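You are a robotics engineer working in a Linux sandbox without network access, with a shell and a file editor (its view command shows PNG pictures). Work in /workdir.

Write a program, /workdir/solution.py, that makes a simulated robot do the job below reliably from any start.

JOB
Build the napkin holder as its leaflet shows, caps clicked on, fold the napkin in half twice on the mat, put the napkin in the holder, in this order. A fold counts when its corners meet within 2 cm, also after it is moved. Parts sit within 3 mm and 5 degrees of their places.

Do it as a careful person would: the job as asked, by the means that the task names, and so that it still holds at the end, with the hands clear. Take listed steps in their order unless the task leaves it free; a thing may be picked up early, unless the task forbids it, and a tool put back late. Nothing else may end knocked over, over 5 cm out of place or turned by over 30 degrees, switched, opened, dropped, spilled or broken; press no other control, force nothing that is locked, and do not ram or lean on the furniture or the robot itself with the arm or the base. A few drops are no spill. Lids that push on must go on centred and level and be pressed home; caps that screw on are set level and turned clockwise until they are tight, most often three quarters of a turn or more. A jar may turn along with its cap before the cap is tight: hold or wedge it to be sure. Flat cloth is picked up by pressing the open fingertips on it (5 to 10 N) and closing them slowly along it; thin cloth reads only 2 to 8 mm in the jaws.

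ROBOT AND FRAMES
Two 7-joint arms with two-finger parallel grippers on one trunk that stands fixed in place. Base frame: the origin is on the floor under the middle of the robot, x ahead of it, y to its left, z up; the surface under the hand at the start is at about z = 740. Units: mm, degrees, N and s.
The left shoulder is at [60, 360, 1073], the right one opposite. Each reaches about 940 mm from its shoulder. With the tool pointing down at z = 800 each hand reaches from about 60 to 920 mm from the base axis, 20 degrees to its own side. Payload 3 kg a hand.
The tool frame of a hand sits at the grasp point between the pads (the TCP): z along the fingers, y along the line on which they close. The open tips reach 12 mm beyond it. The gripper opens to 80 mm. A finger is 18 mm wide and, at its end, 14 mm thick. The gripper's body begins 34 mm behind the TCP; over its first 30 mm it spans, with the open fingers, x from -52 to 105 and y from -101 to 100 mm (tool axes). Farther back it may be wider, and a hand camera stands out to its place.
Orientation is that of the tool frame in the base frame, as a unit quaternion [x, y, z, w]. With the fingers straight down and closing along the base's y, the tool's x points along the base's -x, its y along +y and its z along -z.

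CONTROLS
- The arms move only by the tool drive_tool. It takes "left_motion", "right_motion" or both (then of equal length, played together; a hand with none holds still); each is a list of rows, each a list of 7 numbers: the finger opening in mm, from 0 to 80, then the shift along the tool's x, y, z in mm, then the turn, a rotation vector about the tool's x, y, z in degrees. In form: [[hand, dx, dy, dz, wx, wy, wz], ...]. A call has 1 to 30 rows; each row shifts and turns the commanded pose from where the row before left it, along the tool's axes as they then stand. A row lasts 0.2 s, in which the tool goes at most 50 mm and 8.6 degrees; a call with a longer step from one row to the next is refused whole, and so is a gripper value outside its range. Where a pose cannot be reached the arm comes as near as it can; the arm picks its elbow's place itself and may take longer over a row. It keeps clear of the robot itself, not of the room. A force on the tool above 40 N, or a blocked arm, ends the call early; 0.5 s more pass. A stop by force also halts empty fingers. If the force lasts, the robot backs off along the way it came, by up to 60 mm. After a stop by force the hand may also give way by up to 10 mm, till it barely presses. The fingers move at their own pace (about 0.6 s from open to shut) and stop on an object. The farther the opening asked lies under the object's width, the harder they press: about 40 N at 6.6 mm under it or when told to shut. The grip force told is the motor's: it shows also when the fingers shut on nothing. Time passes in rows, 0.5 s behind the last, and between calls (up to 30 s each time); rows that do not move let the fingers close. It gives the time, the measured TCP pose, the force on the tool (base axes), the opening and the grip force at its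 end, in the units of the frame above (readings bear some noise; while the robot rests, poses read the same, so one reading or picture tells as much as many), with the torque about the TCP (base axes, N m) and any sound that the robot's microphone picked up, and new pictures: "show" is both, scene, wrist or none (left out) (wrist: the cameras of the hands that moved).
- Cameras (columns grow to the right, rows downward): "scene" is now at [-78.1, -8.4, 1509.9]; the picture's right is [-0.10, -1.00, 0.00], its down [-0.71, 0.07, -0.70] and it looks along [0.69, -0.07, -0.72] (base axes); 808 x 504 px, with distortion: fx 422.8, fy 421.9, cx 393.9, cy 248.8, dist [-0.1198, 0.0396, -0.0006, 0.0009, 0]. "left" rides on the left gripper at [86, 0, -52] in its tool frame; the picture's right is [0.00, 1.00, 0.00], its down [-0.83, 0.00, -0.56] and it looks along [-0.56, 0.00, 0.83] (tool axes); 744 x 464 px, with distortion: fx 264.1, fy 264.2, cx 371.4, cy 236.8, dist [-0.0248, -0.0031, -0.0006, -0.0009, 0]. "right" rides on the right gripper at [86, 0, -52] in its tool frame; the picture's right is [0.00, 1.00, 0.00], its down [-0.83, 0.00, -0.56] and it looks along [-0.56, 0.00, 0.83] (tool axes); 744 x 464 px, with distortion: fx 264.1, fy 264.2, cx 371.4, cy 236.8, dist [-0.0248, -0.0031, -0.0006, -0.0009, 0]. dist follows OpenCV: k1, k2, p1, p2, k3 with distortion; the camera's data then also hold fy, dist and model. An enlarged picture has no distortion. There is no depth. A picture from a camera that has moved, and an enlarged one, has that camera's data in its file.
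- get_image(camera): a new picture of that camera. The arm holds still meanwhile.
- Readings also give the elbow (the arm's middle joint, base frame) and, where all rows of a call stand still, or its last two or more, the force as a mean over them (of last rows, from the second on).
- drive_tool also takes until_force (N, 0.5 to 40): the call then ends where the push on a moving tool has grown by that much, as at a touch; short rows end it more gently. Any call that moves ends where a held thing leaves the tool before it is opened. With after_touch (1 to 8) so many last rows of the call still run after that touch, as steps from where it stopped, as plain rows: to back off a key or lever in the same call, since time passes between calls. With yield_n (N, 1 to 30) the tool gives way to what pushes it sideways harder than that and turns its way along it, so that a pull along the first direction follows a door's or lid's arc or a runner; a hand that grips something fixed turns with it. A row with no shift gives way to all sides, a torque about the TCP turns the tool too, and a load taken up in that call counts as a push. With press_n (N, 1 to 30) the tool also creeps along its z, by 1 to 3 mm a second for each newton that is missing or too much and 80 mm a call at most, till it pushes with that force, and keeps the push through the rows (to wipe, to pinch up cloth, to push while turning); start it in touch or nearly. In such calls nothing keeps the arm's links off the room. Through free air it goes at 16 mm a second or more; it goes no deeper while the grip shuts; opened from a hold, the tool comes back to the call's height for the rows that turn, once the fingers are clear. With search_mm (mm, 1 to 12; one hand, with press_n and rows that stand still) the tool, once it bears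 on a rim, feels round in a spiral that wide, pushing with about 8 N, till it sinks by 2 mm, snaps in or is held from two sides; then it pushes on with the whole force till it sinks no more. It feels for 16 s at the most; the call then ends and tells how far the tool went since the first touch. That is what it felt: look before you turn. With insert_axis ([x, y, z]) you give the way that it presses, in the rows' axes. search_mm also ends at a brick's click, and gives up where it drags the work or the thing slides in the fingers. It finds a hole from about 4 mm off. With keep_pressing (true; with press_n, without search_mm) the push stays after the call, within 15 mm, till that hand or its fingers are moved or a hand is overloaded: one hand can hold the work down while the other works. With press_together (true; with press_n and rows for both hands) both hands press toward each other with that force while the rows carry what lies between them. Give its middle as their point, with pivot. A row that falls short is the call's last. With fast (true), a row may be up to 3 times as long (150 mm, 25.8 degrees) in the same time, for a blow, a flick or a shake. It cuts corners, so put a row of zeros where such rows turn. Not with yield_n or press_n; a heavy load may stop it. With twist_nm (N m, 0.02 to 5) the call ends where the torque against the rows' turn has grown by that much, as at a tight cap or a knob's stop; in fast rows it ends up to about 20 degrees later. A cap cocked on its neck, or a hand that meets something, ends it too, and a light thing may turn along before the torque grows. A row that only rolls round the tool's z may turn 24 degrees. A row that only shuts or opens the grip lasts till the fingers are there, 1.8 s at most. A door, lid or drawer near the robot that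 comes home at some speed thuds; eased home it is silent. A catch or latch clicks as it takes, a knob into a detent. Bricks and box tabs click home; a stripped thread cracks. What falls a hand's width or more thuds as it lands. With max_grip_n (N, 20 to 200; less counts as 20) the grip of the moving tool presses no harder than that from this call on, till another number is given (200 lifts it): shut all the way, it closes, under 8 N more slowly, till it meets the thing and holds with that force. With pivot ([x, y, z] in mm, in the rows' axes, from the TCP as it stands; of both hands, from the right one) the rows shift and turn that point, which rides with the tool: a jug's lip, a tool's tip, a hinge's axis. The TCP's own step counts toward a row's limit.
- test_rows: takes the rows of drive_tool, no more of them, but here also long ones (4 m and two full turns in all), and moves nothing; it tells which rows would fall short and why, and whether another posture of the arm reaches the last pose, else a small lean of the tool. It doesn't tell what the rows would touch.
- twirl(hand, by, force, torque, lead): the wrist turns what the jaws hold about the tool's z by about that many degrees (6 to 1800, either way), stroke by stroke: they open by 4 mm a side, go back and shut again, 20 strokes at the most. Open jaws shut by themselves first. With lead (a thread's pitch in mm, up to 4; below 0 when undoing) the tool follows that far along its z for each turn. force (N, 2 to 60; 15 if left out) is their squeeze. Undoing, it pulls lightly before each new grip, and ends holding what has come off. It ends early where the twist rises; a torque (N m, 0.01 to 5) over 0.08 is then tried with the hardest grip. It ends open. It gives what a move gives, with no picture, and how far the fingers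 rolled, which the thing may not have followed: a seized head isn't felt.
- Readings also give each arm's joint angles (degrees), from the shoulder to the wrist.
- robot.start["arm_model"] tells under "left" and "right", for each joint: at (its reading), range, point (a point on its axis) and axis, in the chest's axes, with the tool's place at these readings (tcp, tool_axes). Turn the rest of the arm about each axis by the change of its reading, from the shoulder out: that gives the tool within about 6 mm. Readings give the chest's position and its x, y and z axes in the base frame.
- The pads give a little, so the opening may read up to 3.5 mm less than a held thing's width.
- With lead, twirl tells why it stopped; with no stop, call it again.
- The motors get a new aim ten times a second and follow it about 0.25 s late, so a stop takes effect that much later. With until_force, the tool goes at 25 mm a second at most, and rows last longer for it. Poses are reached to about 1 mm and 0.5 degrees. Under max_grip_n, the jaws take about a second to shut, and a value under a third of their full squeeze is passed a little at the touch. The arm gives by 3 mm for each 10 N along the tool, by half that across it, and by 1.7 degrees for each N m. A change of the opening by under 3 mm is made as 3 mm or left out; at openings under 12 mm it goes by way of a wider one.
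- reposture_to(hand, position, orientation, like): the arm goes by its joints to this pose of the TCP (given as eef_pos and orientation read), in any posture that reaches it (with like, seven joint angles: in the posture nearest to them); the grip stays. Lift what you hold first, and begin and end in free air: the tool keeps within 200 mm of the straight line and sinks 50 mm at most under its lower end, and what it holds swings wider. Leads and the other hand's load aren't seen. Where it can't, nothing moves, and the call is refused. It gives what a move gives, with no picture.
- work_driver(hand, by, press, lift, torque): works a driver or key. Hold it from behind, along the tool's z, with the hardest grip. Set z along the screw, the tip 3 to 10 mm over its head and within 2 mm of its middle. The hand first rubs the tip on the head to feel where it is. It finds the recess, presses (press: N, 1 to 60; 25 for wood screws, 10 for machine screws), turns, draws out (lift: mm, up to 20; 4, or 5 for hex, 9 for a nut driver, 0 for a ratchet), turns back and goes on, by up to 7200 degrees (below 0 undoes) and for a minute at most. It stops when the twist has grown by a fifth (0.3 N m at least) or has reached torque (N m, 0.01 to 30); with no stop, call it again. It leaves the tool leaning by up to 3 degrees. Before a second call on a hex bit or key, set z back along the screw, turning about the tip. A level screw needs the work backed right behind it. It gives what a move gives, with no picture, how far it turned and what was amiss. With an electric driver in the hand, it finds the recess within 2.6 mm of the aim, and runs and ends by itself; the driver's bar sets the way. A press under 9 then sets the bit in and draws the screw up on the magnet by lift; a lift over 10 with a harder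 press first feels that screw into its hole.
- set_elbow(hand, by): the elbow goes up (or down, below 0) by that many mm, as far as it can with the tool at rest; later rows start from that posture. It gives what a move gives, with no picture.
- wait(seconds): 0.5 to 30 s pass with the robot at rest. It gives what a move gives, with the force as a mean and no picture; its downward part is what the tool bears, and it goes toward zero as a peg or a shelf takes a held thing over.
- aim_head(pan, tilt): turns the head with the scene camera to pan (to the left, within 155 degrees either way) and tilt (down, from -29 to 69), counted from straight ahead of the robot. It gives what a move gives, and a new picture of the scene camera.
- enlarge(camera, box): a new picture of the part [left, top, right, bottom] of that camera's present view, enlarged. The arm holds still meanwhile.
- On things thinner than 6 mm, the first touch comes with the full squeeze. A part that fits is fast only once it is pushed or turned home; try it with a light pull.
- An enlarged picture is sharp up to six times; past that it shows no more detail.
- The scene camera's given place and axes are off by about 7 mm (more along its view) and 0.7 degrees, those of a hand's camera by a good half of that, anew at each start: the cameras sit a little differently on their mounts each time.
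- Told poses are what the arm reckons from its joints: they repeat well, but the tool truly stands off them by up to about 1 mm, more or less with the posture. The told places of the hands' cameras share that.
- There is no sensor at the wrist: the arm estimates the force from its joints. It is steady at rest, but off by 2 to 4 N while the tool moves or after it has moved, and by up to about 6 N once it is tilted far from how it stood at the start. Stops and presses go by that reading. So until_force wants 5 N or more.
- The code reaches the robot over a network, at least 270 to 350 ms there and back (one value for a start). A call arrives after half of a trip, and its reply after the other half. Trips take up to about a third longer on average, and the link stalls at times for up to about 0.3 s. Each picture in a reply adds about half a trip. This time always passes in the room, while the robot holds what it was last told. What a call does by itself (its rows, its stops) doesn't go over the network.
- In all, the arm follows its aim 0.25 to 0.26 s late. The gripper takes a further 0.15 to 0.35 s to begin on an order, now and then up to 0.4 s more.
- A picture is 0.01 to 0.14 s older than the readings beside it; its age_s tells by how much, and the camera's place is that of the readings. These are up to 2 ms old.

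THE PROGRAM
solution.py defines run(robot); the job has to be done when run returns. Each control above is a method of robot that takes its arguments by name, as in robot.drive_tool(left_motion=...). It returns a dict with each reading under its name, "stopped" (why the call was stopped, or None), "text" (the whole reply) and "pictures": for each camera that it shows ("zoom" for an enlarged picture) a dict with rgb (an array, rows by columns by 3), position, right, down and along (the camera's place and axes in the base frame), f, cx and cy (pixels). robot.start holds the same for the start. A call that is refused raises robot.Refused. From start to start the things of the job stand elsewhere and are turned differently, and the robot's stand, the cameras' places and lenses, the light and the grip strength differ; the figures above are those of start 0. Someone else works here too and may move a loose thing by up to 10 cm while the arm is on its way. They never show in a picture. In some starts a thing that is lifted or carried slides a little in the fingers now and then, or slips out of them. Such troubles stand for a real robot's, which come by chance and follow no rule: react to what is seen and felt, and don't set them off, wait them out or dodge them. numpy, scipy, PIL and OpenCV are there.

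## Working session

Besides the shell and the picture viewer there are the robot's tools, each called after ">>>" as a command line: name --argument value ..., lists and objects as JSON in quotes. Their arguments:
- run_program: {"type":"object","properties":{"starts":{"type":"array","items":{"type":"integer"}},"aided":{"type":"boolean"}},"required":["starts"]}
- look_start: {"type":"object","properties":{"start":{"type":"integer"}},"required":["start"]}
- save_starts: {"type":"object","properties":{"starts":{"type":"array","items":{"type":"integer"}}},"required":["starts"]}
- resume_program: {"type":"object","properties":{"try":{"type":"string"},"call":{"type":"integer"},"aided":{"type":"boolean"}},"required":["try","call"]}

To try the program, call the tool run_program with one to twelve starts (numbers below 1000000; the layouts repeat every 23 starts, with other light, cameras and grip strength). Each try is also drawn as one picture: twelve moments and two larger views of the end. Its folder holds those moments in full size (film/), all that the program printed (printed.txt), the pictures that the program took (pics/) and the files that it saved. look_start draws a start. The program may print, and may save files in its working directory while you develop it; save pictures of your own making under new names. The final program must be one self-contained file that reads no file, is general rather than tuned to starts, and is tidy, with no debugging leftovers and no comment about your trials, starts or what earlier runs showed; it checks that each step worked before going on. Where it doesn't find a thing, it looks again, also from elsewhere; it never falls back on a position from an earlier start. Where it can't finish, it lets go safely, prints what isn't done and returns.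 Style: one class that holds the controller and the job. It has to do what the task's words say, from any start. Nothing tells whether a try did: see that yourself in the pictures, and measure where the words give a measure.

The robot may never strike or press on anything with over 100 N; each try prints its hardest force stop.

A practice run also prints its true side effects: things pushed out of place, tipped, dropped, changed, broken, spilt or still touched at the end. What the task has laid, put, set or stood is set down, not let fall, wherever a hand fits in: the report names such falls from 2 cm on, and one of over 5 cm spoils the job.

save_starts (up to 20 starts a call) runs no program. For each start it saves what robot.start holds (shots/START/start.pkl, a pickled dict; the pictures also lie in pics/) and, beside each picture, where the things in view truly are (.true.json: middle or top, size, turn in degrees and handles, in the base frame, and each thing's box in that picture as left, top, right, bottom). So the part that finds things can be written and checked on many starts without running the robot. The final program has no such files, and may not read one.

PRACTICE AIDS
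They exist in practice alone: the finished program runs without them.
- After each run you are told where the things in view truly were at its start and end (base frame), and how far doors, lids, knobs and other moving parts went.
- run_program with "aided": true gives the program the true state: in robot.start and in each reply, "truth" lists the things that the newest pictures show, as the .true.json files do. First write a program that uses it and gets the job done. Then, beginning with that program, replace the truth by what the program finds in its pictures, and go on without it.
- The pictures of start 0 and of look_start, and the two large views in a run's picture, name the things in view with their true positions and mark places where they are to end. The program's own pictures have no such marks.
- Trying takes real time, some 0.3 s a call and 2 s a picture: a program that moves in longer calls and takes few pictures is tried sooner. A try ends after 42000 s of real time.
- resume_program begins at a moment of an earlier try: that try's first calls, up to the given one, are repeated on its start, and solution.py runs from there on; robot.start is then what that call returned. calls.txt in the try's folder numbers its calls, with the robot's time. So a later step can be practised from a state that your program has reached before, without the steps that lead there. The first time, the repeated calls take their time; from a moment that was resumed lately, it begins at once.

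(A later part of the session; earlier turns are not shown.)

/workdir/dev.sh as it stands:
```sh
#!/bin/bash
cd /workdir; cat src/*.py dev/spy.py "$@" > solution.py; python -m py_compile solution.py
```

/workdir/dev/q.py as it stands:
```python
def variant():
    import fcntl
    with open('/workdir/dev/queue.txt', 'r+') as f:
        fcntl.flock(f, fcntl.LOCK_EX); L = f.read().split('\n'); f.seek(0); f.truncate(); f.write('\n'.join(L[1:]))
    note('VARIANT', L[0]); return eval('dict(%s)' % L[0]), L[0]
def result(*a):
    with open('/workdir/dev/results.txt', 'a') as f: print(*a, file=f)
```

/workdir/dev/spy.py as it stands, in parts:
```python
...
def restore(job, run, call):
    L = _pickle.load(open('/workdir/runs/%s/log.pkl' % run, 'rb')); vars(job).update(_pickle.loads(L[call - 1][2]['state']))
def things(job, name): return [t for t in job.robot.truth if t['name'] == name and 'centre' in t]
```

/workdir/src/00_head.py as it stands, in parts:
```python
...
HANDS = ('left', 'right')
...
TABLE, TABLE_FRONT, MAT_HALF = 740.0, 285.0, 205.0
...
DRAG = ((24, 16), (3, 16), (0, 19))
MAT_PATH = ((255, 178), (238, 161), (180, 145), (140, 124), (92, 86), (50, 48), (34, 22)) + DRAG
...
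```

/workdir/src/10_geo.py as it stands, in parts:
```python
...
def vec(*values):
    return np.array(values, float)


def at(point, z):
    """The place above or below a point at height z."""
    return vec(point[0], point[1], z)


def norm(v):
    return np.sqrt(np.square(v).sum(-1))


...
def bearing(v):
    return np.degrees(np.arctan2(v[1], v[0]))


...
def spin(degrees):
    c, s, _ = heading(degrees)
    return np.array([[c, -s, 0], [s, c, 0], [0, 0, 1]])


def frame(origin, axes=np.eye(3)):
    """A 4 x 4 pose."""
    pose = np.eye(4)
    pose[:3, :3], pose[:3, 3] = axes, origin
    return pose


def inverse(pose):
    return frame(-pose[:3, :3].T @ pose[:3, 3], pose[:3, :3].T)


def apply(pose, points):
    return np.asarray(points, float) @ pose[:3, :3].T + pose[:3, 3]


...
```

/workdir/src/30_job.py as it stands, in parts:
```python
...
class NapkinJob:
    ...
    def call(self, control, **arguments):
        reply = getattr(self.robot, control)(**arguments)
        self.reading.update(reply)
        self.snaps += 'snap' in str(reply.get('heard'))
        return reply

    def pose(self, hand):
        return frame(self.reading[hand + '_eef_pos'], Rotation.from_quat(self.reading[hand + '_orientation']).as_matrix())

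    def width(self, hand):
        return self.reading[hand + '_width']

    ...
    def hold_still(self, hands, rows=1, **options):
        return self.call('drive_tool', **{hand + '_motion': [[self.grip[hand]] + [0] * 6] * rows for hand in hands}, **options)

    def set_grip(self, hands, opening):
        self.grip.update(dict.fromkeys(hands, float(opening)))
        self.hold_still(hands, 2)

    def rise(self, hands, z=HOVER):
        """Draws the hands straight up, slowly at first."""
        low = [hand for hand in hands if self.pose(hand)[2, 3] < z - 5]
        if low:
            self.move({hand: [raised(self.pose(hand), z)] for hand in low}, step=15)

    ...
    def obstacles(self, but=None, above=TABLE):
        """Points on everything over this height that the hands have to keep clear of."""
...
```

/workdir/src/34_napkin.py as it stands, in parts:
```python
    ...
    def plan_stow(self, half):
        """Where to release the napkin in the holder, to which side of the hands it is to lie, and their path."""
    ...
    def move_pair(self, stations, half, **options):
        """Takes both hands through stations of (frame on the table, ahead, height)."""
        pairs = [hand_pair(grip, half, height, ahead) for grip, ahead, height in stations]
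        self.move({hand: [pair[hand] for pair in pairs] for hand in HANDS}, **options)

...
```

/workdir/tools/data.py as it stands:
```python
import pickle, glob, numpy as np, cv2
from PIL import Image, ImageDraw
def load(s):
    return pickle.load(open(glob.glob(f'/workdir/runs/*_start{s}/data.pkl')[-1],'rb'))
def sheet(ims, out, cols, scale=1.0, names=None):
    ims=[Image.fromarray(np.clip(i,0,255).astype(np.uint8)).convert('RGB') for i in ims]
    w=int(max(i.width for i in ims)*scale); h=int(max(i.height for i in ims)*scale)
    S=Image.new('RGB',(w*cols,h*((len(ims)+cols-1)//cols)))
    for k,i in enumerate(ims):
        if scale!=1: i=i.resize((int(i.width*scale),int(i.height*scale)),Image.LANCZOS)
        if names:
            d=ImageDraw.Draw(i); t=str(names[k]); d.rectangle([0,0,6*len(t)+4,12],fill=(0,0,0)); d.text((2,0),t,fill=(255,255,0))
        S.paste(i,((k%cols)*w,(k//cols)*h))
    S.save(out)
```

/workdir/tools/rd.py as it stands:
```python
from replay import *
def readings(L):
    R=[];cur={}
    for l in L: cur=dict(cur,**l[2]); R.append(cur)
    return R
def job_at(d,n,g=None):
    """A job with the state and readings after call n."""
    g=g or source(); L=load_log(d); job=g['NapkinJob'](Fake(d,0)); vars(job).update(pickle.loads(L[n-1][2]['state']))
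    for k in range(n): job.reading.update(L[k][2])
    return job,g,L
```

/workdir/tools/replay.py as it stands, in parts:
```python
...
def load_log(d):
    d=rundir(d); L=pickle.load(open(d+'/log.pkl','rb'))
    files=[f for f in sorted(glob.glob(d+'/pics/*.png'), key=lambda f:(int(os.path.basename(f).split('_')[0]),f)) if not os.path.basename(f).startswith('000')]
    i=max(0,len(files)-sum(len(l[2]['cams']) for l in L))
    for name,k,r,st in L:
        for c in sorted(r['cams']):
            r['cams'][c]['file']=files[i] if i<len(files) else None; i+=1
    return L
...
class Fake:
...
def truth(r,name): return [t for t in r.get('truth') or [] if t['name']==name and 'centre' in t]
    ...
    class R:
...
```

```bash
cd /workdir; cat tools/replay.py | head -90; cat > tools/ww.py <<'E'
from rd import *
import sys
d='../runs/'+sys.argv[1]; a,b=map(int,sys.argv[2:4]); L=load_log(d); R=readings(L)
for n in range(a,b+1):
    r=R[n-1]
    if L[n-1][0]=='drive_tool': print(n,L[n-1][3][-2:], *['%s z%.0f w%.1f g%.1f'%(h[0],r[h+'_eef_pos'][2],r[h+'_width'],r[h+'_finger_force']) for h in ('left','right')], 'STOP' if r['stopped'] else '')
E
cd tools; python ww.py 192_start133 286 297;  python ww.py 192_start117 360 371
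```

```text
"""Replays a logged run through the present src; stops at call `upto`. Use: job, g = replay(dir, upto)"""
import sys, glob, pickle, os, numpy as np, cv2
sys.path.insert(0,'/workdir/tools')
from data import sheet
from PIL import Image
def rundir(s):
    s=str(s); return s if '/' in s else sorted(glob.glob(f'/workdir/runs/*_start{s}'))[-1]
def load_log(d):
    d=rundir(d); L=pickle.load(open(d+'/log.pkl','rb'))
    files=[f for f in sorted(glob.glob(d+'/pics/*.png'), key=lambda f:(int(os.path.basename(f).split('_')[0]),f)) if not os.path.basename(f).startswith('000')]
    i=max(0,len(files)-sum(len(l[2]['cams']) for l in L))
    for name,k,r,st in L:
        for c in sorted(r['cams']):
            r['cams'][c]['file']=files[i] if i<len(files) else None; i+=1
    return L
class Done(BaseException): pass
class Fake:
    class Refused(Exception): pass
    def __init__(s,d,upto):
        s.L=load_log(d); s.i=0; s.upto=upto or len(s.L); s.start=pickle.load(open(rundir(d)+'/start.pkl','rb'))
    def __getattr__(s,name):
        def f(**k):
            if s.i>=s.upto: s.next=(name,k); raise Done()
            n,kk,r,st=s.L[s.i]
            if n!=name: print('diverged at',s.i+1,n,name); raise Done()
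            s.i+=1; r=dict(r); r['pictures']={c:dict(p,rgb=np.array(Image.open(p['file']).convert('RGB'))) for c,p in r['cams'].items()}
            return r
        return f
def source():
    g={}; exec(compile(''.join(open(f).read() for f in sorted(glob.glob('/workdir/src/*.py'))),'src','exec'),g); return g
def replay(d,upto=None,g=None):
    g=g or source(); job=g['NapkinJob'](Fake(d,upto)); look=job.look; job.seen=[]
    def keep(c): v=look(c); job.seen=job.seen[-3:]+[v]; return v
    job.look=keep
    try: job.run()
    except Done: pass
    return job,g
def pic(d,n,L=None):
    L=L or load_log(d)
    while not L[n-1][2]['cams']: n-=1
    return np.array(Image.open(list(L[n-1][2]['cams'].values())[0]['file']).convert('RGB'))
def truth(r,name): return [t for t in r.get('truth') or [] if t['name']==name and 'centre' in t]
def show(d,ns,cols=2,scale=1.0,crop=None):
    L=load_log(d); ims=[pic(d,n,L) for n in ns]
    if crop: ims=[i[crop[1]:crop[3],crop[0]:crop[2]] for i in ims]
    sheet(ims,'/workdir/v/a.png',cols,scale,list(ns))
def view_at(job,g,L,n):
    """The view of logged call n, with the job's present calibration."""
    class R:
        def get_image(s,camera): return {'pictures':{camera:dict(L[n-1][2]['cams'][camera],rgb=pic(None,n,L))}}
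    for k in range(n): job.reading.update(L[k][2])
    keep=job.robot; job.robot=R(); v=g['NapkinJob'].look(job,L[n-1][1]['camera']); job.robot=keep; return v
def draw(g,v,outline,pose,scale=2,img=None,col=(255,0,0)):
    if img is None:
        img=v['rgb'].copy(); img[v['covered']>0.5]=img[v['covered']>0.5]*0.7+np.array([0,0,70]); img=cv2.resize(img,None,fx=scale,fy=scale,interpolation=cv2.INTER_CUBIC)
    pts,pix,_,_,_=g['edge_profiles'](v,outline,g['inverse'](v['camera'])@pose,2)
    for u in pix: cv2.circle(img,tuple(np.round(((u+0.5)*scale-0.5)*16).astype(int)),14,col,-1,cv2.LINE_AA,4)
    return img
np.set_printoptions(precision=2,suppress=True,linewidth=220)
287 ['move', 'drive'] l z787 w42.2 g0.1 r z786 w42.0 g0.0 
290 ['move', 'drive'] l z763 w42.2 g0.1 r z762 w42.0 g0.1 
291 ['move', 'drive'] l z758 w42.2 g0.1 r z758 w42.0 g0.0 
292 ['take_crease', 'clamp'] l z758 w5.1 g12.4 r z760 w3.3 g3.6 
293 ['move', 'drive'] l z995 w5.1 g11.9 r z993 w2.2 g1.8 
294 ['move', 'drive'] l z938 w5.1 g11.7 r z937 w2.2 g1.9 
296 ['lay_cloth', 'hold_still'] l z937 w5.1 g12.1 r z937 w2.2 g1.4 
297 ['move', 'drive'] l z844 w5.1 g11.9 r z844 w2.2 g0.9 STOP
362 ['move', 'drive'] l z808 w36.1 g0.0 r z808 w35.6 g0.0 
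363 ['move', 'drive'] l z771 w36.1 g0.1 r z771 w35.6 g0.2 
364 ['move', 'drive'] l z765 w36.1 g0.0 r z766 w35.6 g0.0 
365 ['stow_test', 'clamp'] l z769 w3.9 g6.2 r z769 w4.7 g9.7 
366 ['move', 'drive'] l z1000 w3.6 g4.8 r z1001 w2.6 g3.3 
367 ['move', 'drive'] l z936 w3.6 g5.3 r z938 w2.6 g3.4 
369 ['lay_cloth', 'hold_still'] l z936 w3.6 g5.2 r z938 w2.6 g3.1 
370 ['move', 'drive'] l z772 w3.6 g5.1 r z771 w3.6 g6.3 
371 ['move', 'drive'] l z770 w3.6 g7.2 r z764 w1.6 g0.4 STOP
```

```bash
cd /workdir; ls dev tools; wc -l dev/results.txt; grep -n -o -E "(shut|end|fin|close|w|op)=[0-9.]+" dev/results.txt | awk -F: '{print $2}' | sort | uniq -c; cat dev/z3.py
```

```text
dev:
cloth.py
e1.py
e10.py
e11.py
e12.py
e13.py
e2.py
e3.py
e4.py
e5.py
e6.py
e7.py
e8.py
e9.py
h1.py
lib.py
m1.py
m2.py
m3.py
m4.py
m5.py
m6.py
nap.py
q.py
queue.txt
results.txt
spy.py
x1.py
x10.py
x11.py
x12.py
x13.py
x14.py
x15.py
x16.py
x17.py
x18.py
x19.py
x2.py
x20.py
x21.py
x22.py
x23.py
x24.py
x25.py
x26.py
x27.py
x28.py
x29.py
x3.py
x30.py
x4.py
x5.py
x6.py
x7.py
x8.py
x9.py
xl.py
xm.py
y1.py
y2.py
y3.py
z1.py
z2.py
z3.py
z4.py

tools:
allv.py
cam.py
caps.py
colors.py
cp2.py
data.py
ed.py
en.py
eo.py
events.py
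ex.py
ex2.py
fc.py
grid.py
hist.py
hv.py
hv2.py
lay.py
lt.py
mounts.pkl
naps.py
napv.py
plan.py
pp.py
rd.py
replay.py
sc.py
sheet.py
shots.py
st.py
sum.py
summ.sh
t1.py
t10.py
t11.py
t12.py
t13.py
t14.py
t15.py
t16.py
t2.py
t3.py
t4.py
t5.py
t6.py
t7.py
t8.py
t9.py
th.py
tilt.py
touch.py
ts.py
ts2.py
ts3.py
ts4.py
ts5.py
vis.py
ww.py
36 dev/results.txt
I = lambda a: str(np.round(a).astype(int).tolist()).replace(' ', '')
def corners(job, g=np.eye(4)):
    for cam in ('left', 'right', 'scene'):
        job.call('get_image', camera=cam); t = things(job, 'napkin')
        if t: break
    t = t[0]; job.top = t['top_z'] - TABLE; return apply(inverse(g), np.array(t['own_corners'], float))
def spread(Z): return max(norm(a - b) for a in Z for b in Z)
LOW = MAT_PATH[:5] + ((50, 48), (34, 22), (24, 16), (3, 16), (0, 19))
def main(job):
    import os
    v, name = variant(); out = [os.getcwd().split('start')[-1], name]
    def ti(self, *a): Exception.__init__(self, *a); note('   TROUBLE', *a); out.append('!%s#%d' % (a[0].replace('the ', '')[:22], len(_LOG)))
    Trouble.__init__ = ti
    try:
        job.survey(); job.persist(job.fold, lambda: job.folds == 1, 3)
        globals()['SWEEP'] = ((0, v['sw']), (-35, v['sw'])) if v.get('sw') else ((0, 24),)
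        lay, mp, clamp = job.lay_cloth, job.move_pair, job.clamp; last = []
        def lay2(grip, half, release, way, path):
            last[:] = [release, way]; order = sorted(HANDS, key=lambda h: -SIDE[h] * grip[:3, 1] @ job.open_side)
            out.append('\n   ' + '/'.join('%.1f,%d' % (job.width(h), job.reading[h + '_finger_force']) for h in order))
            lay(grip, half, release, way, LOW if v.get('low') else MAT_PATH)
        def mp2(st, half, **k):
            mp(st, half, **k)
            if st[-1][2] == 178: Z = corners(job, st[-1][0]); out.append('H%d~%d y%d' % (job.pose('left')[2, 3] - TABLE - Z[:, 2].mean(), np.ptp(Z[:, 2]), np.ptp(Z[:, 1])))
            if st[-1][2] == 46 and job.folds == 2:
                for h in sorted(HANDS, key=lambda h: -SIDE[h] * st[-1][0][:3, 1] @ job.open_side): job.call('enlarge', camera=h, box=[292, 200, 452, 330])
        job.lay_cloth, job.move_pair = lay2, mp2
        def report():
            Z = corners(job, last[0]); out.append('e%d t%d x%s' % (spread(Z), job.top, I(Z[:, 0] * last[1]))); return spread(Z)
        job.persist(job.fold, lambda: job.folds == 2, 3); e = report()
        for k in range(v.get('n', 3)):
            if e > 35: break
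            try:
                job.see_napkin(); grip, half = job.take_crease(); job.folds = 1; release, way = job.plan_lay(half); job.lay_cloth(grip, half, release, way, None); job.folds = 2
                job.move_pair([(release, way * a, z) for a, z in SWEEP], half, step=5); job.rise(HANDS, 870); e = report()
            except Trouble: job.folds = 2; job.free_hands()
    except Trouble: pass
    finally: result(*out)
```

```bash
cd /workdir; grep -h VARIANT runs/*/spy.txt | sed 's/.*VARIANT//' | tr ',' '\n' | sed 's/^ *//' | grep -E "^(w|sq|shut|end|close|fin|op|grip|to|cl|g|mg|max)[a-z_]*=" | sort | uniq -c | sort -k2 | awk '{printf "%s:%s  ", $2, $1}'; echo; grep -l "VARIANT" runs/*/spy.txt | sed 's/runs\///; s/_start.*//' | sort -n | uniq -c | awk '{printf "%s:%s ", $2,$1}'
```

```text
fin=0:1  fin=4.5:1  fin=6:1  gap=14:5  gap=2):2  mg=20:1  op=30:1  op=40:5  op=40)]:1  op=42:7  op=44)]:1  op=48:10  op=50:1  op=50)]:1  op=54:1  op=56:1  op=56)]:1  op=58:1  op=60):1  op=60)]:1  op=65:1  op=70:4  op=80:15  op=80):1  way=1:1  
032:1 033:1 034:1 035:1 036:1 037:1 038:1 039:1 040:1 041:1 042:1 043:1 044:1 045:1 046:1 047:1 048:1 049:1 050:1 051:1 052:1 053:1 054:1 055:1 056:1 057:1 058:1 059:1 060:1 061:1 062:1 063:1 064:1 066:1 067:1 068:1 069:1 070:1 071:1 072:1 073:1 074:1 075:1 076:1 077:1 078:1 079:1 080:1 081:1 082:1 083:1 084:1 085:1 086:1 087:1 088:1 089:1 090:1 091:1 092:1 093:1 094:1 095:1 096:1 097:1 098:1 099:1 100:1 101:1 102:1 103:1 104:1 105:1 106:1 107:1 108:1 109:1 110:1 111:1 112:1 113:1 114:1 115:1 117:1 119:1 120:1 121:1 122:1 123:1 124:1 125:1 126:1 127:1 128:1 129:1 130:1 131:1 132:1 133:1 134:1 135:1 136:1 137:1 138:1 139:1 140:1 141:1 142:1 143:1 144:1 145:1 146:1 147:1 150:6 151:1 152:1 153:1 154:1 155:1 156:1 157:1 158:1 159:1 160:1 161:1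 162:1 163:1 164:1 165:1 166:1 167:1 168:1 169:1 170:1 172:1 173:1 174:1 175:1 176:1 177:1 178:1 179:1 180:1 181:1 182:1 183:1 184:1 186:1 187:1 188:1 189:1 191:12 
```

```bash
cd /workdir; cat tools/events.py | head -40; cd tools; python - <<'E'
from rd import *
import glob
# grip readings after each clamp, and the weakest afterwards till release
for run in ('189','190','191','192'):
  for d in sorted(glob.glob(f'../runs/{run}_start*')):
    try: L=pickle.load(open(d+'/log.pkl','rb'))
    except Exception: continue
    R=readings(L); out=[]
    for n,l in enumerate(L):
        if l[3][-1]=='clamp' and l[0]=='drive_tool':
            seq=[]
            for m in range(n,min(n+9,len(L))):
                if R[m]['left_width']>15: break
                seq.append((R[m]['left_finger_force'],R[m]['right_finger_force'],R[m]['stopped']))
            a=np.array([s[:2] for s in seq]); out.append('%d/%d>%.0f/%.0f%s'%(*a[0],*a.min(0),'S' if any(s[2] for s in seq) else ''))
    if out and run in('191','192'): print(d[8:],*out)
E
```

```text
"""Jumps of things that no hand held, and slides in the fingers, from the truth in the logs."""
from replay import *
from scipy.spatial.transform import Rotation
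for s in sys.argv[1:]:
    L=load_log(s); last={}; known={}; inhand={}
    for n,(name,k,r,st) in enumerate(L,1):
        last.update(r); where=[x for x in st if x not in('drive','move','hold_still','look')][-2:]
        T=r.get('truth') or []
        for t in T:
            if t['name'] in ('holder','panel rest','napkin','napkin holder leaflet') and 'centre' in t:
                c=np.array(t['centre']); o=known.get(t['name'])
                if o is not None and np.linalg.norm(c-o[0])>12 and (t['name']!='napkin' or 'build' in ''.join(st) or 'fit_' in ''.join(st)): print(s,n,*where,'JUMP',t['name'],(c-o[0])[:2],o[1],t.get('yaw'))
                known[t['name']]=(c,t.get('yaw'))
        for h in ('left','right'):
            if h+'_motion' not in k: continue
            p=np.array(last[h+'_eef_pos']); R=Rotation.from_quat(last[h+'_orientation']).as_matrix()
            P=[t for t in T if 'centre' in t and ('cap' in t['name'] or t['name'].endswith(' panel'))]
            t=min(P,key=lambda t:np.linalg.norm(t['centre']-p),default=None)
            if 'left the tool' in str(r.get('stopped')):
                print(s,n,*where,'DROP at',p,'%.1fs after grip'%(r['time']-inhand.get(h,(0,0,0))[2]),t and (t['name'],t['centre'],t['yaw'],t['tilt'],t['foot_top_z']),r.get('heard'))
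            if k[h+'_motion'][-1][0]>0 or last[h+'_width']<3: inhand.pop(h,None); continue
            if t is None or np.linalg.norm(t['centre']-p)>60: continue
            d=R.T@(t['centre']-p); rel=t['tilt']
            if h in inhand and np.linalg.norm(d-inhand[h][0])>2.2: print(s,n,*where,'SLIDE',t['name'],(d-inhand[h][0]).round(1),'tilt',inhand[h][1],rel,'lean %.0f'%np.degrees(np.arccos(-R[2,2].clip(-1,1))),'z',p[2])
            inhand[h]=(d,rel,inhand.get(h,(0,0,r['time']))[2])
191_start121 10/11>9/10 10/11>10/11 10/11>10/11 10/11>10/11
191_start122 8/6>8/6 11/7>11/7 10/7>10/8 9/8>9/8
191_start123 11/9>11/9 11/12>12/12 14/11>14/11 13/13>14/13
191_start124 20/43>20/15 17/43>17/43 16/43>17/44 14/42>14/42
191_start125 11/37>12/37 12/36>13/35 14/11>14/11 13/37>13/38
191_start126 8/7>9/7 9/5>9/6 10/6>4/6
191_start127 8/8>8/8 9/7>10/7 10/6>10/7 10/6>10/6
191_start128 8/7>8/7 9/8>10/7 10/7>9/7 8/7>8/8
191_start129 10/6>10/6 9/7>9/7 9/8>10/8 10/8>10/8
191_start130 5/7>5/8 5/9>5/9 6/8>5/7 10/8>9/7
191_start131 8/8>8/8 8/7>8/8 10/6>9/6 10/8>9/8
191_start132 15/42>16/15 15/41>15/40 9/8>10/8S 15/35>16/36
192_start104 11/7>11/7 12/13>11/13
192_start115 9/11>9/8 9/6>9/5 7/9>8/9 9/11>9/11 9/11>8/11 9/10>9/10 9/10>9/10
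192_start117 10/2>10/3 9/7>10/7 8/11>8/12 10/7>10/7 11/7>10/7 11/7>11/7 6/9>5/0S
192_start123 13/9>13/10 12/13>11/13
192_start133 10/2>10/2 12/3>12/1S
192_start134 9/9>10/9 11/8>10/8 8/8>8/8 10/6>4/5 28/7>28/7 5/5>1/2S 0/25>0/25 9/28>1/28S
192_start137 6/13>7/8 7/26>7/26 5/1>4/1S 11/18>0/18S
```

```bash
cd /workdir/tools; python - <<'E'
from rd import *
d='../runs/192_start104'; L=load_log(d); R=readings(L)
for n in range(328,len(L)+1):
    r=R[n-1]
    if L[n-1][0] in('drive_tool','reposture_to'):
        print(n,L[n-1][0][:4],*['%s %s F%s J%s E%s'%(h[0],np.round(r[h+'_eef_pos']).astype(int).tolist(),np.round(r[h+'_contact_force']).astype(int).tolist(),np.round(r[h+'_joint angles']).astype(int).tolist(), np.round(r[h+'_elbow']).astype(int).tolist()) for h in ('left','right')] if n in (333,340,342,343,345,346) else '')
print(L[-1][2]['text'][:600])
job,g,L=job_at(d,342); print(job.holder[:3,3], g['yaw_of'](job.holder), job.mat[:3,3]); 
rel,way,path=job.plan_stow(68); print(rel[:3,3],g['yaw_of'](rel),way,path)
E
ls ../runs/192_start104 ../runs/192_start104/film
```

```text
329 driv
330 repo
331 repo
332 driv
333 repo l [689, 145, 900] F[0, -1, 1] J[-11, 37, 35, 99, -26, 52, -56] E[309, 361, 1285] r [686, -153, 899] F[-3, 0, -1] J[-19, 40, 44, 100, -34, 55, -51] E[314, -388, 1276]
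334 driv
337 driv
340 driv l [678, 66, 763] F[-3, -2, 2] J[1, 54, 28, 91, -34, 44, -46] E[358, 316, 1199] r [677, -74, 762] F[-2, 0, 0] J[-4, 56, 34, 92, -41, 46, -42] E[363, -337, 1193]
341 driv
342 driv l [677, 66, 758] F[-4, -3, 1] J[1, 55, 29, 91, -34, 44, -46] E[359, 317, 1196] r [678, -72, 759] F[-2, 0, 1] J[-4, 56, 34, 91, -41, 46, -42] E[364, -335, 1190]
343 driv l [677, 65, 995] F[-3, 0, -1] J[-5, 33, 38, 91, -22, 64, -52] E[291, 329, 1302] r [678, -72, 995] F[-2, 1, 1] J[-13, 37, 48, 90, -29, 66, -48] E[301, -352, 1293]
344 driv
345 driv l [479, -192, 969] F[-4, -13, -1] J[11, 45, 56, 88, -39, 67, -20] E[299, 245, 1263] r [464, -335, 960] F[0, 13, 2] J[-40, -20, 45, 152, 21, 44, -98] E[56, -281, 1390]
346 driv l [477, -194, 965] F[-5, -14, 0] J[11, 46, 55, 88, -39, 67, -20] E[300, 243, 1261] r [461, -339, 954] F[-1, 14, 2] J[-40, -20, 45, 154, 21, 42, -99] E[58, -283, 1390]
time: 733.9
left_eef_pos: [476.9, -194.0, 964.8]
left_orientation: [0.73, 0.683, -0.002, 0.003]
left_contact_force: [-4.8, -13.7, 0.3]
left_moment: [-0.11, -0.23, 0.18]
left_width: 4.5
left_finger_force: 11.4
left_joint angles: [11.4, 45.5, 55.3, 88.4, -39.4, 66.9, -19.5]
left_elbow: [300.1, 242.9, 1261.0]
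left hand out of reach, approached as far as the arm can: row 1 (row 1: the arm would meet the other arm; short by 8.0 mm and 0.0 degrees)
right_eef_pos: [460.6, -339.4, 954.0]
right_orientation: [-0.684, 0.729, -0.001, 0.003]
right_contact_force: [-0.6, 14.5, 1.5]
right_moment: [0.11, -0.07
[ 612.42 -292.06  740.  ] 86.05606863131584 [716.  56. 740.]
[ 672.28 -296.18  748.  ] -3.9439313686841615 -1 [(215, 190), (170, 170), (135, 150), (100, 122), (70, 88), (48, 52), (34, 32), (24, 32), (3, 32), (0, 32)]
../runs/192_start104:
calls.txt
film
film.png
log.pkl
pics
printed.txt
solution.py
spy.txt
start.pkl

../runs/192_start104/film:
00_0s.png
01_33s.png
02_46s.png
03_86s.png
04_129s.png
05_188s.png
06_240s.png
07_338s.png
08_425s.png
09_563s.png
10_627s.png
11_734s.png
```

View /workdir/runs/192_start104/film/11_734s.png

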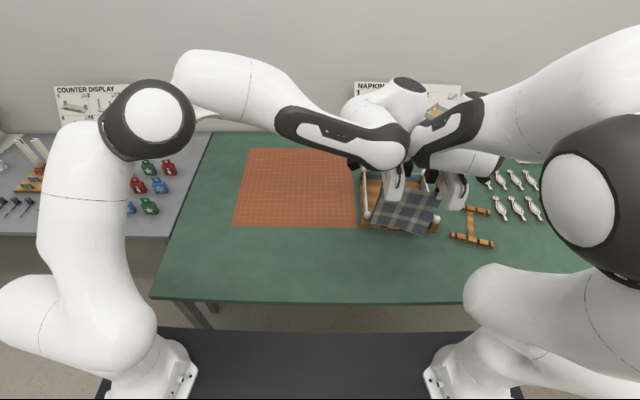

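```bash
cd /workdir/tools; cat lt.py; python - <<'E'
from rd import *
for s,a,b in (('137',268,312),('115',296,318)):
  d='../runs/192_start'+s; L=load_log(d); R=readings(L); print(s)
  for n in range(a,b+1):
    r=R[n-1]; t=truth(L[n-1][2],'napkin'); st=[x for x in L[n-1][3] if x not in('move','drive','look','hold_still','move_pair')]
    if L[n-1][0]=='drive_tool' and r['left_eef_pos'][2]<800: print(n,st[-1:],*['%s %s w%.1f g%.0f F%s'%(h[0],np.round(r[h+'_eef_pos']).astype(int).tolist(),r[h+'_width'],r[h+'_finger_force'],np.round(r[h+'_contact_force']).astype(int).tolist()) for h in ('left','right')])
    elif t and L[n-1][0]=='get_image': print(n,'   pic',np.round(t[0]['own_corners']).astype(int).tolist(),t[0]['top_z'])
E
```

```text
from rd import *
d='/workdir/runs/'+sys.argv[1]; a=int(sys.argv[2]); g=source(); L=load_log(d); R=readings(L)
H=[truth(l[2],'holder') for l in L]; H=[h for h in H if h][-1][0]; P=g['frame']((H['centre'][0],H['centre'][1],748),g['spin'](g['wrap'](H['yaw'],90))); I=g['inverse'](P)
for n in range(a,len(L)+1):
    t=truth(L[n-1][2],'napkin'); r=R[n-1]
    print(n,L[n-1][0][:5],L[n-1][3][-3:-1],g['apply'](I,r['left_eef_pos']).round(),g['apply'](I,r['right_eef_pos']).round(),t and g['apply'](I,t[0]['own_corners']).round().astype(int).tolist())
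137
268    pic [[684, 286, 741], [367, 174, 741], [366, 172, 742], [678, 283, 742]] 746.0
269    pic [[684, 286, 741], [367, 174, 741], [366, 172, 742], [678, 283, 742]] 746.0
270 ['pinch_up'] l [475, 368, 760] w49.9 g0 F[2, 0, 0] r [524, 224, 760] w50.3 g0 F[0, 0, 2]
271 ['pinch_up'] l [475, 369, 756] w49.9 g0 F[2, 0, -2] r [525, 223, 756] w50.3 g0 F[2, 2, 1]
272 ['pinch_up'] l [476, 369, 753] w49.9 g0 F[0, 0, 12] r [526, 224, 754] w50.3 g0 F[0, 0, 7]
273 ['gather'] l [475, 369, 754] w24.2 g1 F[1, 1, 5] r [526, 225, 754] w25.4 g0 F[0, 2, 7]
274    pic [[674, 281, 741], [380, 178, 741], [379, 176, 742], [668, 278, 742]] 762.0
275 ['gather'] l [476, 369, 754] w14.8 g1 F[0, -1, 7] r [526, 225, 754] w14.4 g1 F[1, 0, 7]
276 ['pinch_up'] l [474, 370, 762] w14.4 g0 F[3, -1, -1] r [525, 223, 761] w14.4 g0 F[0, 2, -1]
277 ['set_grip'] l [474, 370, 762] w30.4 g0 F[3, -1, -2] r [525, 223, 761] w30.4 g0 F[1, 0, 0]
278 ['clamp'] l [476, 369, 763] w30.4 g0 F[1, 0, -3] r [520, 238, 764] w30.4 g0 F[2, 0, 0]
279 ['clamp'] l [474, 369, 758] w30.4 g0 F[0, 2, -1] r [520, 238, 758] w30.4 g0 F[2, 0, 1]
280 ['clamp'] l [474, 369, 758] w3.9 g7 F[0, 1, -1] r [521, 239, 760] w5.1 g14 F[0, 0, 4]
284 ['lay_cloth'] l [616, 343, 762] w3.9 g8 F[2, 2, 1] r [569, 215, 766] w4.3 g10 F[1, 0, 5]
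285 ['lay_cloth'] l [615, 343, 762] w3.9 g7 F[2, 2, 1] r [569, 213, 765] w4.3 g10 F[1, 1, 10]
286 ['lay_cloth'] l [584, 355, 759] w3.9 g8 F[1, -2, -2] r [536, 224, 761] w6.2 g16 F[5, -2, 11]
287 ['set_grip'] l [584, 355, 759] w30.0 g0 F[2, -1, -2] r [537, 226, 764] w29.6 g0 F[1, 1, -1]
290    pic [[671, 156, 742], [668, 159, 741], [645, 155, 741], [653, 160, 743]] 763.0
294    pic [[671, 156, 742], [668, 159, 741], [645, 155, 741], [653, 160, 743]] 763.0
298    pic [[671, 156, 742], [668, 159, 741], [645, 155, 741], [653, 160, 743]] 763.0
305    pic [[671, 156, 742], [668, 159, 741], [645, 155, 741], [653, 160, 743]] 763.0
306    pic [[671, 156, 742], [668, 159, 741], [645, 155, 741], [653, 160, 743]] 763.0
307 ['fit_to_edges'] l [581, 354, 785] w41.7 g0 F[1, 0, -1] r [527, 221, 786] w41.7 g0 F[-1, 0, 0]
308    pic [[671, 156, 742], [668, 159, 741], [645, 155, 741], [653, 160, 743]] 763.0
309    pic [[671, 156, 742], [668, 159, 741], [645, 155, 741], [653, 160, 743]] 763.0
310 ['clamp'] l [575, 356, 764] w41.7 g0 F[2, 0, -1] r [524, 226, 763] w41.7 g0 F[0, 0, 1]
311 ['clamp'] l [576, 356, 758] w41.7 g0 F[1, -1, -2] r [524, 226, 758] w41.7 g0 F[1, 0, 0]
312 ['clamp'] l [576, 356, 758] w3.9 g8 F[1, -2, 0] r [524, 226, 758] w2.0 g26 F[-1, 0, 1]
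115
296    pic [[812, 106, 741], [517, -45, 741], [518, -45, 741], [807, 100, 742]] 747.0
297 ['pinch_up'] l [597, 164, 760] w50.2 g0 F[-1, 0, 1] r [665, 27, 761] w50.4 g0 F[-2, 0, 2]
298 ['pinch_up'] l [597, 165, 757] w50.2 g0 F[0, 0, 0] r [665, 27, 756] w50.4 g0 F[-1, 0, 2]
299 ['pinch_up'] l [597, 165, 753] w50.2 g0 F[-1, 1, 6] r [665, 27, 753] w50.4 g0 F[-3, -2, 6]
300 ['gather'] l [597, 165, 753] w26.2 g0 F[0, 0, 7] r [666, 27, 753] w24.8 g0 F[-2, -1, 8]
301    pic [[803, 104, 741], [529, -40, 741], [529, -40, 741], [798, 98, 742]] 759.0
302 ['gather'] l [598, 165, 753] w16.0 g1 F[0, 0, 6] r [666, 27, 753] w16.2 g0 F[-2, -1, 7]
303 ['pinch_up'] l [596, 165, 761] w15.5 g0 F[0, 0, 0] r [664, 26, 760] w16.4 g0 F[-1, -1, 1]
304 ['pinch_up'] l [597, 165, 764] w15.5 g0 F[-1, 0, 0] r [665, 27, 764] w16.4 g0 F[-2, 0, 0]
305 ['set_grip'] l [597, 165, 764] w29.4 g0 F[-1, 0, 0] r [665, 27, 765] w30.2 g0 F[-2, 0, 0]
306 ['clamp'] l [597, 165, 763] w29.4 g0 F[-1, 0, 1] r [658, 40, 764] w30.2 g0 F[-1, -1, 1]
307 ['clamp'] l [596, 165, 758] w29.4 g0 F[-1, 1, 0] r [658, 40, 758] w30.2 g0 F[-1, -1, 3]
308 ['clamp'] l [596, 165, 758] w4.2 g9 F[-1, 1, 0] r [658, 41, 759] w4.8 g11 F[-1, 0, 5]
312 ['lay_cloth'] l [632, 154, 763] w4.6 g11 F[0, -2, 2] r [633, 13, 763] w3.6 g8 F[-2, 1, 6]
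313 ['lay_cloth'] l [666, 153, 758] w4.2 g9 F[0, 0, 0] r [666, 15, 759] w3.4 g8 F[-2, 2, 5]
314 ['set_grip'] l [667, 154, 758] w30.0 g0 F[0, 1, -1] r [666, 14, 759] w30.4 g0 F[-1, 1, 2]
316    pic [[517, 1, 741], [514, -1, 741], [519, -3, 742], [537, -7, 741]] 760.0
```

```bash
cd /workdir/tools; python - <<'E'
from rd import *
for s,a,b in (('137',283,287),('115',311,314)):
  d='../runs/192_start'+s; job,g,L=job_at(d,a); R=readings(L); ob=job.obstacles(); print(s,'holder',job.holder[:3,3],g['yaw_of'](job.holder))
  for n in range(a,b+1):
    job.reading.update(R[n-1]); o=[]
    for h in ('left','right'):
        P=job.pose(h); D=g['distance_to_boxes'](g['moved_boxes'](P,g['hand_boxes'](4)),ob); o.append('%s %s lean%.1f room%.0f@%s M%s J%s'%(h[0],P[:3,3].round(),g['norm'](g['yaw_and_lean'](P)[1]),D.min(),ob[D.argmin()].round(),R[n-1][h+'_moment'],np.round(R[n-1][h+'_joint angles']).astype(int).tolist()))
    print(n,o[1], [l for l in L[n-1][2]['text'].split('\n') if 'reach' in l or 'short' in l])
print(g['hand_boxes'](4))
E
sed -n '/^def finger_boxes/,/^def holder_boxes/p' ../src/25_models.py
```

```text
137 holder [544.65  13.52 740.  ] 90.84754448221008
283 r [775. 137. 919.] lean28.1 room105@[938.  88. 918.] M[-0.17, 0.28, -0.09] J[25, 62, 18, 55, -23, 37, -26] []
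284 r [569. 215. 766.] lean0.5 room21@[535. 126. 787.] M[0.13, -0.07, -0.05] J[36, 66, 20, 62, -22, 55, -12] []
285 r [569. 213. 765.] lean0.1 room20@[657. 136. 808.] M[-0.04, -0.01, -0.08] J[36, 67, 20, 61, -22, 55, -13] []
286 r [536. 224. 761.] lean0.1 room17@[527. 126. 787.] M[0.41, 0.09, -0.08] J[38, 64, 20, 67, -22, 52, -9] []
287 r [537. 226. 764.] lean0.5 room19@[527. 126. 787.] M[-0.08, 0.14, 0.01] J[38, 64, 20, 67, -22, 52, -9] []
115 holder [ 555.9  -232.16  740.  ] 91.58093067214027
311 r [412.  15. 918.] lean0.1 room155@[ 432. -115.  808.] M[0.03, 0.04, 0.13] J[-4, 12, 50, 134, -14, 39, -33] []
312 r [633.  13. 763.] lean0.3 room21@[ 652. -109.  808.] M[0.0, -0.23, 0.08] J[8, 54, 29, 91, -35, 44, -37] []
313 r [666.  15. 759.] lean0.2 room20@[ 673. -108.  808.] M[-0.05, -0.07, -0.01] J[9, 59, 29, 82, -34, 48, -41] []
314 r [666.  14. 759.] lean0.2 room20@[ 673. -108.  808.] M[-0.07, -0.07, 0.05] J[9, 59, 29, 82, -34, 48, -41] []
[(array([[1., 0., 0., 0.],
       [0., 1., 0., 9.],
       [0., 0., 1., 7.],
       [0., 0., 0., 1.]]), array([9., 7., 5.])), (array([[ 1. ,  0. ,  0. ,  0. ],
       [ 0. ,  1. ,  0. , 12. ],
       [ 0. ,  0. ,  1. , -5.5],
       [ 0. ,  0. ,  0. ,  1. ]]), array([10. , 10. ,  7.5])), (array([[  1. ,   0. ,   0. ,   0. ],
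       [  0. ,   1. ,   0. ,  15. ],
       [  0. ,   0. ,   1. , -23.5],
       [  0. ,   0. ,   0. ,   1. ]]), array([11. , 13. , 10.5])), (array([[ 1.,  0.,  0.,  0.],
       [ 0.,  1.,  0., -9.],
       [ 0.,  0.,  1.,  7.],
       [ 0.,  0.,  0.,  1.]]), array([9., 7., 5.])), (array([[  1. ,   0. ,   0. ,   0. ],
       [  0. ,   1. ,   0. , -12. ],
       [  0. ,   0. ,   1. ,  -5.5],
       [  0. ,   0. ,   0. ,   1. ]]), array([10. , 10. ,  7.5])), (array([[  1. ,   0. ,   0. ,   0. ],
       [  0. ,   1. ,   0. , -15. ],
       [  0. ,   0. ,   1. , -23.5],
       [  0. ,   0. ,   0. ,   1. ]]), array([11. , 13. , 10.5])), (array([[  1.,   0.,   0.,   0.],
       [  0.,   1.,   0.,   0.],
       [  0.,   0.,   1., -47.],
       [  0.,   0.,   0.,   1.]]), array([ 22., 101.,  13.])), (array([[  1.,   0.,   0.,   0.],
       [  0.,   1.,   0.,   0.],
       [  0.,   0.,   1., -80.],
       [  0.,   0.,   0.,   1.]]), array([ 32., 104.,  20.])), (array([[  1. ,   0. ,   0. , -26. ],
       [  0. ,   1. ,   0. ,   0. ],
       [  0. ,   0. ,   1. , -60.5],
       [  0. ,   0. ,   0. ,   1. ]]), array([26. , 18. , 19.5])), (array([[  0.83,   0.  ,  -0.56,  90.  ],
       [  0.  ,   1.  ,   0.  ,   0.  ],
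       [  0.56,   0.  ,   0.83, -63.  ],
       [  0.  ,   0.  ,   0.  ,   1.  ]]), array([15., 22., 14.])), (array([[  1. ,   0. ,   0. ,  42.5],
       [  0. ,   1. ,   0. ,   0. ],
       [  0. ,   0. ,   1. , -78.5],
       [  0. ,   0. ,   0. ,   1. ]]), array([42.5, 15. , 16.5])), (array([[   1.,    0.,    0.,    0.],
       [   0.,    1.,    0.,    0.],
       [   0.,    0.,    1., -180.],
       [   0.,    0.,    0.,    1.]]), array([46., 46., 80.]))]
def finger_boxes(opening):
    gap = opening / 2
    return [box(np.eye(4), x, (side * gap, side * (gap + thick)), z) for side in (1, -1)
            for x, thick, z in (((-9, 9), 14, (2, 12)), ((-10, 10), 20, (-13, 2)), ((-11, 11), 26, (-34, -13)))]


def hand_boxes(opening):
    """Fingers, body, camera and wrist in the tool's frame."""
    origin = np.eye(4)
    camera = frame((90, 0, -63), turn((0, -34, 0)))
    return finger_boxes(opening) + [
        box(origin, (-22, 22), (-101, 101), (-60, -34)), box(origin, (-32, 32), (-104, 104), (-100, -60)),
        box(origin, (-52, 0), (-18, 18), (-80, -41)), box(camera, (-15, 15), (-22, 22), (-14, 14)),
        box(origin, (0, 85), (-15, 15), (-95, -62)), box(origin, (-46, 46), (-46, 46), (-260, -100))]


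def grown(boxes, margin):
    return [(middle, half + margin) for middle, half in boxes]


ENDS = (np.eye(4), frame((0, 0, 0), spin(180)))


def post_frame(corner):
    """A post's place on the holder, with x and y pointing outward."""
    return frame((0, 0, 0), spin(90 * corner)) @ frame((POST_AT, POST_AT, 0))


def slot_frame(side):
    """Where a seated panel stands on the holder, with x along it."""
    return frame((0, 0, 0), spin(90 * side)) @ frame((POST_AT, 0, FLOOR), spin(90))


def prism_edges(pose, corners, bottom, top):
    ring = list(zip(corners, corners[1:] + corners[:1]))
    edges = [((*a, z), (*b, z)) for a, b in ring for z in (bottom, top)] + [((*a, bottom), (*a, top)) for a in corners]
    return [apply(pose, edge) for edge in edges]


def rectangle(x, y):
    return [(x, y), (-x, y), (-x, -y), (x, -y)]


def panel_box(pose):
    return box(pose, (-PANEL_HALF, PANEL_HALF), (-PANEL_THICK / 2, PANEL_THICK / 2), (0, PANEL_HIGH))


def cap_box(pose):
    return box(pose, (-CAP_RADIUS, CAP_RADIUS), (-CAP_RADIUS, CAP_RADIUS), (0, CAP_HIGH))


def cap_frame(corner):
    return post_frame(corner) @ frame((0, 0, POST_TOP))


def holder_boxes():
```

```bash
cd /workdir/tools; cat > fz.py <<'E'
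from rd import *
import glob,itertools
for run in sys.argv[1:]:
  for d in sorted(glob.glob(f'../runs/{run}_start*')):
    try: L=pickle.load(open(d+'/log.pkl','rb'))
    except Exception: continue
    R=readings(L); out=[]
    for n,l in enumerate(L):
        if l[3][-2:]==['set_grip','hold_still'] and 'lay_cloth' in l[3]:
            st=pickle.loads(l[2]['state'])
            if st['folds']<1: continue
            t=next((truth(m[2],'napkin') for m in L[n+1:] if m[0]=='get_image' and truth(m[2],'napkin')),None)
            if not t: continue
            C=np.array(t[0]['own_corners']); e=max(np.linalg.norm(a-b) for a in C for b in C); r=R[n-1]
            out.append('e%d[F%.0f/%.0f dz%.0f/%.0f]'%(e,r['left_contact_force'][2],r['right_contact_force'][2],*[R[n][h+'_eef_pos'][2]-r[h+'_eef_pos'][2] for h in('left','right')]))
    if out: print(d[8:].replace('_start',':'),*out)
E
python fz.py 191 192
```

```text
191:121 e10[F1/0 dz0/0] e7[F0/0 dz0/0] e7[F1/-1 dz0/1] e7[F0/0 dz0/0]
191:122 e9[F1/0 dz0/1] e6[F-0/-0 dz0/-0] e6[F-0/-0 dz0/-0] e6[F-1/2 dz0/-1]
191:123 e10[F-2/-0 dz0/0] e8[F-2/-2 dz0/1] e7[F-3/-2 dz0/0] e6[F-1/1 dz0/0]
191:124 e12[F2/2 dz0/0] e8[F-1/1 dz0/0] e7[F0/1 dz-0/-0] e7[F2/1 dz0/0]
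191:125 e13[F6/2 dz-1/0] e8[F2/0 dz0/0] e7[F2/1 dz-1/0] e7[F2/-1 dz-0/-0]
191:126 e10[F3/2 dz-2/0] e7[F0/-1 dz0/-0] e40[F4/2 dz1/-1]
191:127 e9[F-2/-1 dz0/0] e7[F-1/-0 dz0/0] e7[F-2/0 dz0/1] e8[F-0/-0 dz0/0]
191:128 e9[F0/0 dz0/0] e8[F0/0 dz0/0] e8[F0/-1 dz0/0] e8[F1/0 dz0/0]
191:129 e10[F1/-0 dz0/0] e7[F-0/1 dz-0/0] e8[F-0/-1 dz0/1] e7[F-2/1 dz-0/0]
191:130 e20[F1/3 dz0/1] e14[F0/2 dz0/-0] e15[F1/0 dz0/0] e13[F0/1 dz-0/-0]
191:131 e11[F-1/4 dz-1/-1] e7[F0/1 dz0/0] e7[F-1/1 dz-0/0] e7[F-1/2 dz-0/0]
191:132 e8[F1/2 dz-1/0] e6[F-0/2 dz-0/-0] e8[F1/7 dz-2/-0] e7[F1/11 dz-0/1]
192:104 e10[F2/1 dz0/-0]
192:115 e23[F-0/5 dz1/0] e21[F2/1 dz-1/0] e5[F-1/3 dz0/0] e6[F-0/3 dz0/-0] e4[F3/2 dz-0/-0] e5[F1/2 dz0/0] e5[F1/3 dz-0/1]
192:117 e8[F-0/0 dz0/1] e18[F4/-0 dz0/0] e5[F2/3 dz-0/-0] e4[F2/-1 dz-1/0] e10[F2/1 dz-2/-0] e5[F4/3 dz0/-1]
192:123 e10[F0/0 dz0/0] e11[F4/1 dz1/0]
192:133 e13[F-0/1 dz0/0]
192:134 e9[F0/2 dz-0/0] e8[F5/3 dz-2/0] e4[F0/2 dz0/0] e22[F4/4 dz0/0] e134[F-0/4 dz0/0] e132[F3/1 dz-1/0]
192:137 e26[F-2/11 dz0/3] e151[F-2/1 dz0/0] e155[F-1/-0 dz0/-0]
```

```bash
cd /workdir; cat > dev/r1.py <<'E'
I = lambda a: str(np.round(a).astype(int).tolist()).replace(' ', '')
def corners(job, g=np.eye(4), cams=('left', 'right', 'scene')):
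    for cam in cams:
        job.call('get_image', camera=cam); t = things(job, 'napkin')
        if t: break
    t = t[0]; job.top = t['top_z'] - g[2, 3]; return apply(inverse(g), np.array(t['own_corners'], float))
def spread(Z): return max(norm(a - b) for a in Z for b in Z)
START = ((255, 178), (238, 161))
PATHS = dict(A=MAT_PATH,
  B=START + ((180, 145), (140, 110), (95, 70), (55, 35), (35, 20)) + DRAG,
  C=START + ((200, 140), (160, 100), (120, 60), (90, 32), (70, 18), (60, 16), (24, 16), (3, 16), (0, 19)),
  D=START + ((180, 145), (140, 110), (95, 70), (55, 35), (35, 23), (24, 20), (0, 20)),
  E=START + ((200, 140), (160, 100), (120, 60), (90, 34), (70, 24), (24, 20), (0, 19)))
def trial(job, release, way, half, name, out, zoom=False):
    st = [(release, way * a, z) for a, z in PATHS[name]]
    job.move_pair(st[:1], half, step=18); job.hold_still(HANDS, 3); Z = corners(job, release); out.append('\n  %s H%s' % (name, I(178 - Z[:, 2])))
    job.move_pair([s for s in st[1:] if abs(s[1]) > 25], half, step=12, tolerance=8); Z = corners(job, release); out.append('x' + I(Z[:, 0] * way))
    job.move_pair([s for s in st[1:] if abs(s[1]) <= 25], half, step=6, tolerance=8); Z = corners(job, release)
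    out.append('e%d x%s ' % (spread(Z), I(Z[:, 0] * way)) + ' '.join('w%.1f F%d z%.0f' % (job.width(h), job.reading[h + '_contact_force'][2], job.pose(h)[2, 3]) for h in HANDS))
    if zoom: job.call('enlarge', camera='right', box=[272, 190, 472, 340])
def main(job):
    v, _ = variant(); restore(job, v['run'], v['call']); L = _pickle.load(open('/workdir/runs/%s/log.pkl' % v['run'], 'rb')); job.grip = dict.fromkeys(HANDS, 2.0)
    l, r = (vec(*L[v['end'] - 1][2][h + '_eef_pos']) for h in HANDS); release, half = frame(at((l + r) / 2, TABLE), spin(bearing(l - r) - 90)), norm((l - r)[:2]) / 2
    way = np.sign(apply(inverse(release), (job.pose('left')[:3, 3] + job.pose('right')[:3, 3]) / 2)[0]); out = []
    try:
        for k, name in enumerate(v['paths']):
            if k: job.move_pair([(release, way * 60, 90), (release, way * 150, 205)], half, step=18, tolerance=8)
            trial(job, release, way, half, name, out, True)
        job.set_grip(HANDS, 30); job.rise(HANDS, 870); Z = corners(job, release); out.append('\n  e%d t%d x%s' % (spread(Z), job.top, I(Z[:, 0] * way)))
    finally: print(*out)
E
echo "run='192_start137',call=283,end=287,paths='ABCDEAB'" > dev/queue.txt; ./dev.sh dev/q.py dev/r1.py; sed -n 281,284p runs/192_start137/calls.txt | cut -c1-100
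```

```text
281 631.6 s drive_tool
282 637.7 s drive_tool
283 639.1 s drive_tool
284 645.4 s drive_tool
```

>>> resume_program --try "runs/192_start137" --call 283 --aided true

```text
start 137: the program ran to its end; ended at 775 s after 66 calls; force stops 0; side effects: none; picture: runs/193_start137/film.png
truly, at the start (base frame, mm): holder middle [552.0, 14.0, 768.0], turned -90.0 degrees; snowflake panel middle [624.0, -185.0, 764.0], turned 7.0 degrees; lettered panel middle [628.0, -221.0, 764.0], turned 7.0 degrees; snowflake panel middle [632.0, -257.0, 764.0], turned 7.0 degrees; lettered panel middle [637.0, -292.0, 764.0], turned 7.0 degrees; snow cap middle [754.0, 8.0, 750.0], turned -136.0 degrees; snow cap middle [736.0, -58.0, 750.0], turned 61.0 degrees; snow cap middle [788.0, -141.0, 750.0], turned -112.0 degrees; snow cap middle [807.0, -232.0, 750.0], turned 27.0 degrees; napkin middle [719.0, 405.0, 741.0], its own corners [[491.0, 471.0, 741.0], [652.0, 180.0, 741.0], [943.0, 346.0, 741.0], [791.0, 623.0, 741.0]], 98% lying open; mat top [710.0, 360.0, 740.0], turned 90.0 degrees; holder top [552.0, 14.0, 748.0], turned 90.0 degrees; panel rest middle [630.0, -239.0, 748.0], turned -83.0 degrees; long snowflake arm middle [585.0, -372.0, 746.0], turned -3.0 degrees; long snowflake arm middle [585.0, -438.0, 746.0], turned 1.0 degrees; long snowflake arm middle [735.0, -372.0, 746.0], turned 3.0 degrees
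truly, at the end (base frame, mm): holder middle [546.0, 14.0, 768.0], turned -89.0 degrees; snowflake panel middle [544.0, 123.0, 768.0], turned 1.0 degrees; lettered panel middle [656.0, 15.0, 768.0], turned 91.0 degrees; snowflake panel middle [548.0, -96.0, 768.0], turned 1.0 degrees; lettered panel middle [436.0, 12.0, 768.0], turned 91.0 degrees; snow cap middle [654.0, 125.0, 799.0], turned 25.0 degrees; snow cap middle [438.0, -98.0, 798.0], turned 103.0 degrees; snow cap middle [434.0, 122.0, 798.0], turned -81.0 degrees; snow cap middle [658.0, -95.0, 798.0], turned 50.0 degrees; napkin middle [625.0, 262.0, 742.0], its own corners [[676.0, 158.0, 743.0], [675.0, 160.0, 741.0], [666.0, 162.0, 741.0], [668.0, 162.0, 744.0]], 26% lying open; mat top [710.0, 360.0, 740.0], turned 90.0 degrees; holder top [546.0, 14.0, 748.0], turned 91.0 degrees

  A H[164,160,152,143] x[179,176,158,166] e20 x[150,146,131,137] w4.3 F0 z759 w6.6 F12 z762 
  B H[163,160,152,140] x[183,182,171,167] e22 x[153,151,139,130] w4.3 F-2 z758 w5.9 F7 z759 
  C H[163,160,156,136] x[215,212,199,192] e26 x[153,150,138,127] w4.3 F0 z759 w4.3 F2 z757 
  D H[164,161,157,142] x[186,183,174,169] e20 x[152,150,141,132] w4.3 F-2 z760 w4.3 F2 z759 
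  E H[164,162,155,149] x[219,218,207,210] e12 x[153,152,140,143] w4.3 F0 z758 w4.3 F1 z758 
  A H[164,162,156,146] x[187,184,175,177] e11 x[153,151,142,143] w4.3 F-1 z759 w4.3 F0 z758 
  B H[162,159,158,148] x[188,186,176,179] e11 x[153,151,142,144] w4.3 F0 z758 w4.3 F0 z758 
  e10 t15 x[153,152,143,144]
calls 66 time 774
```

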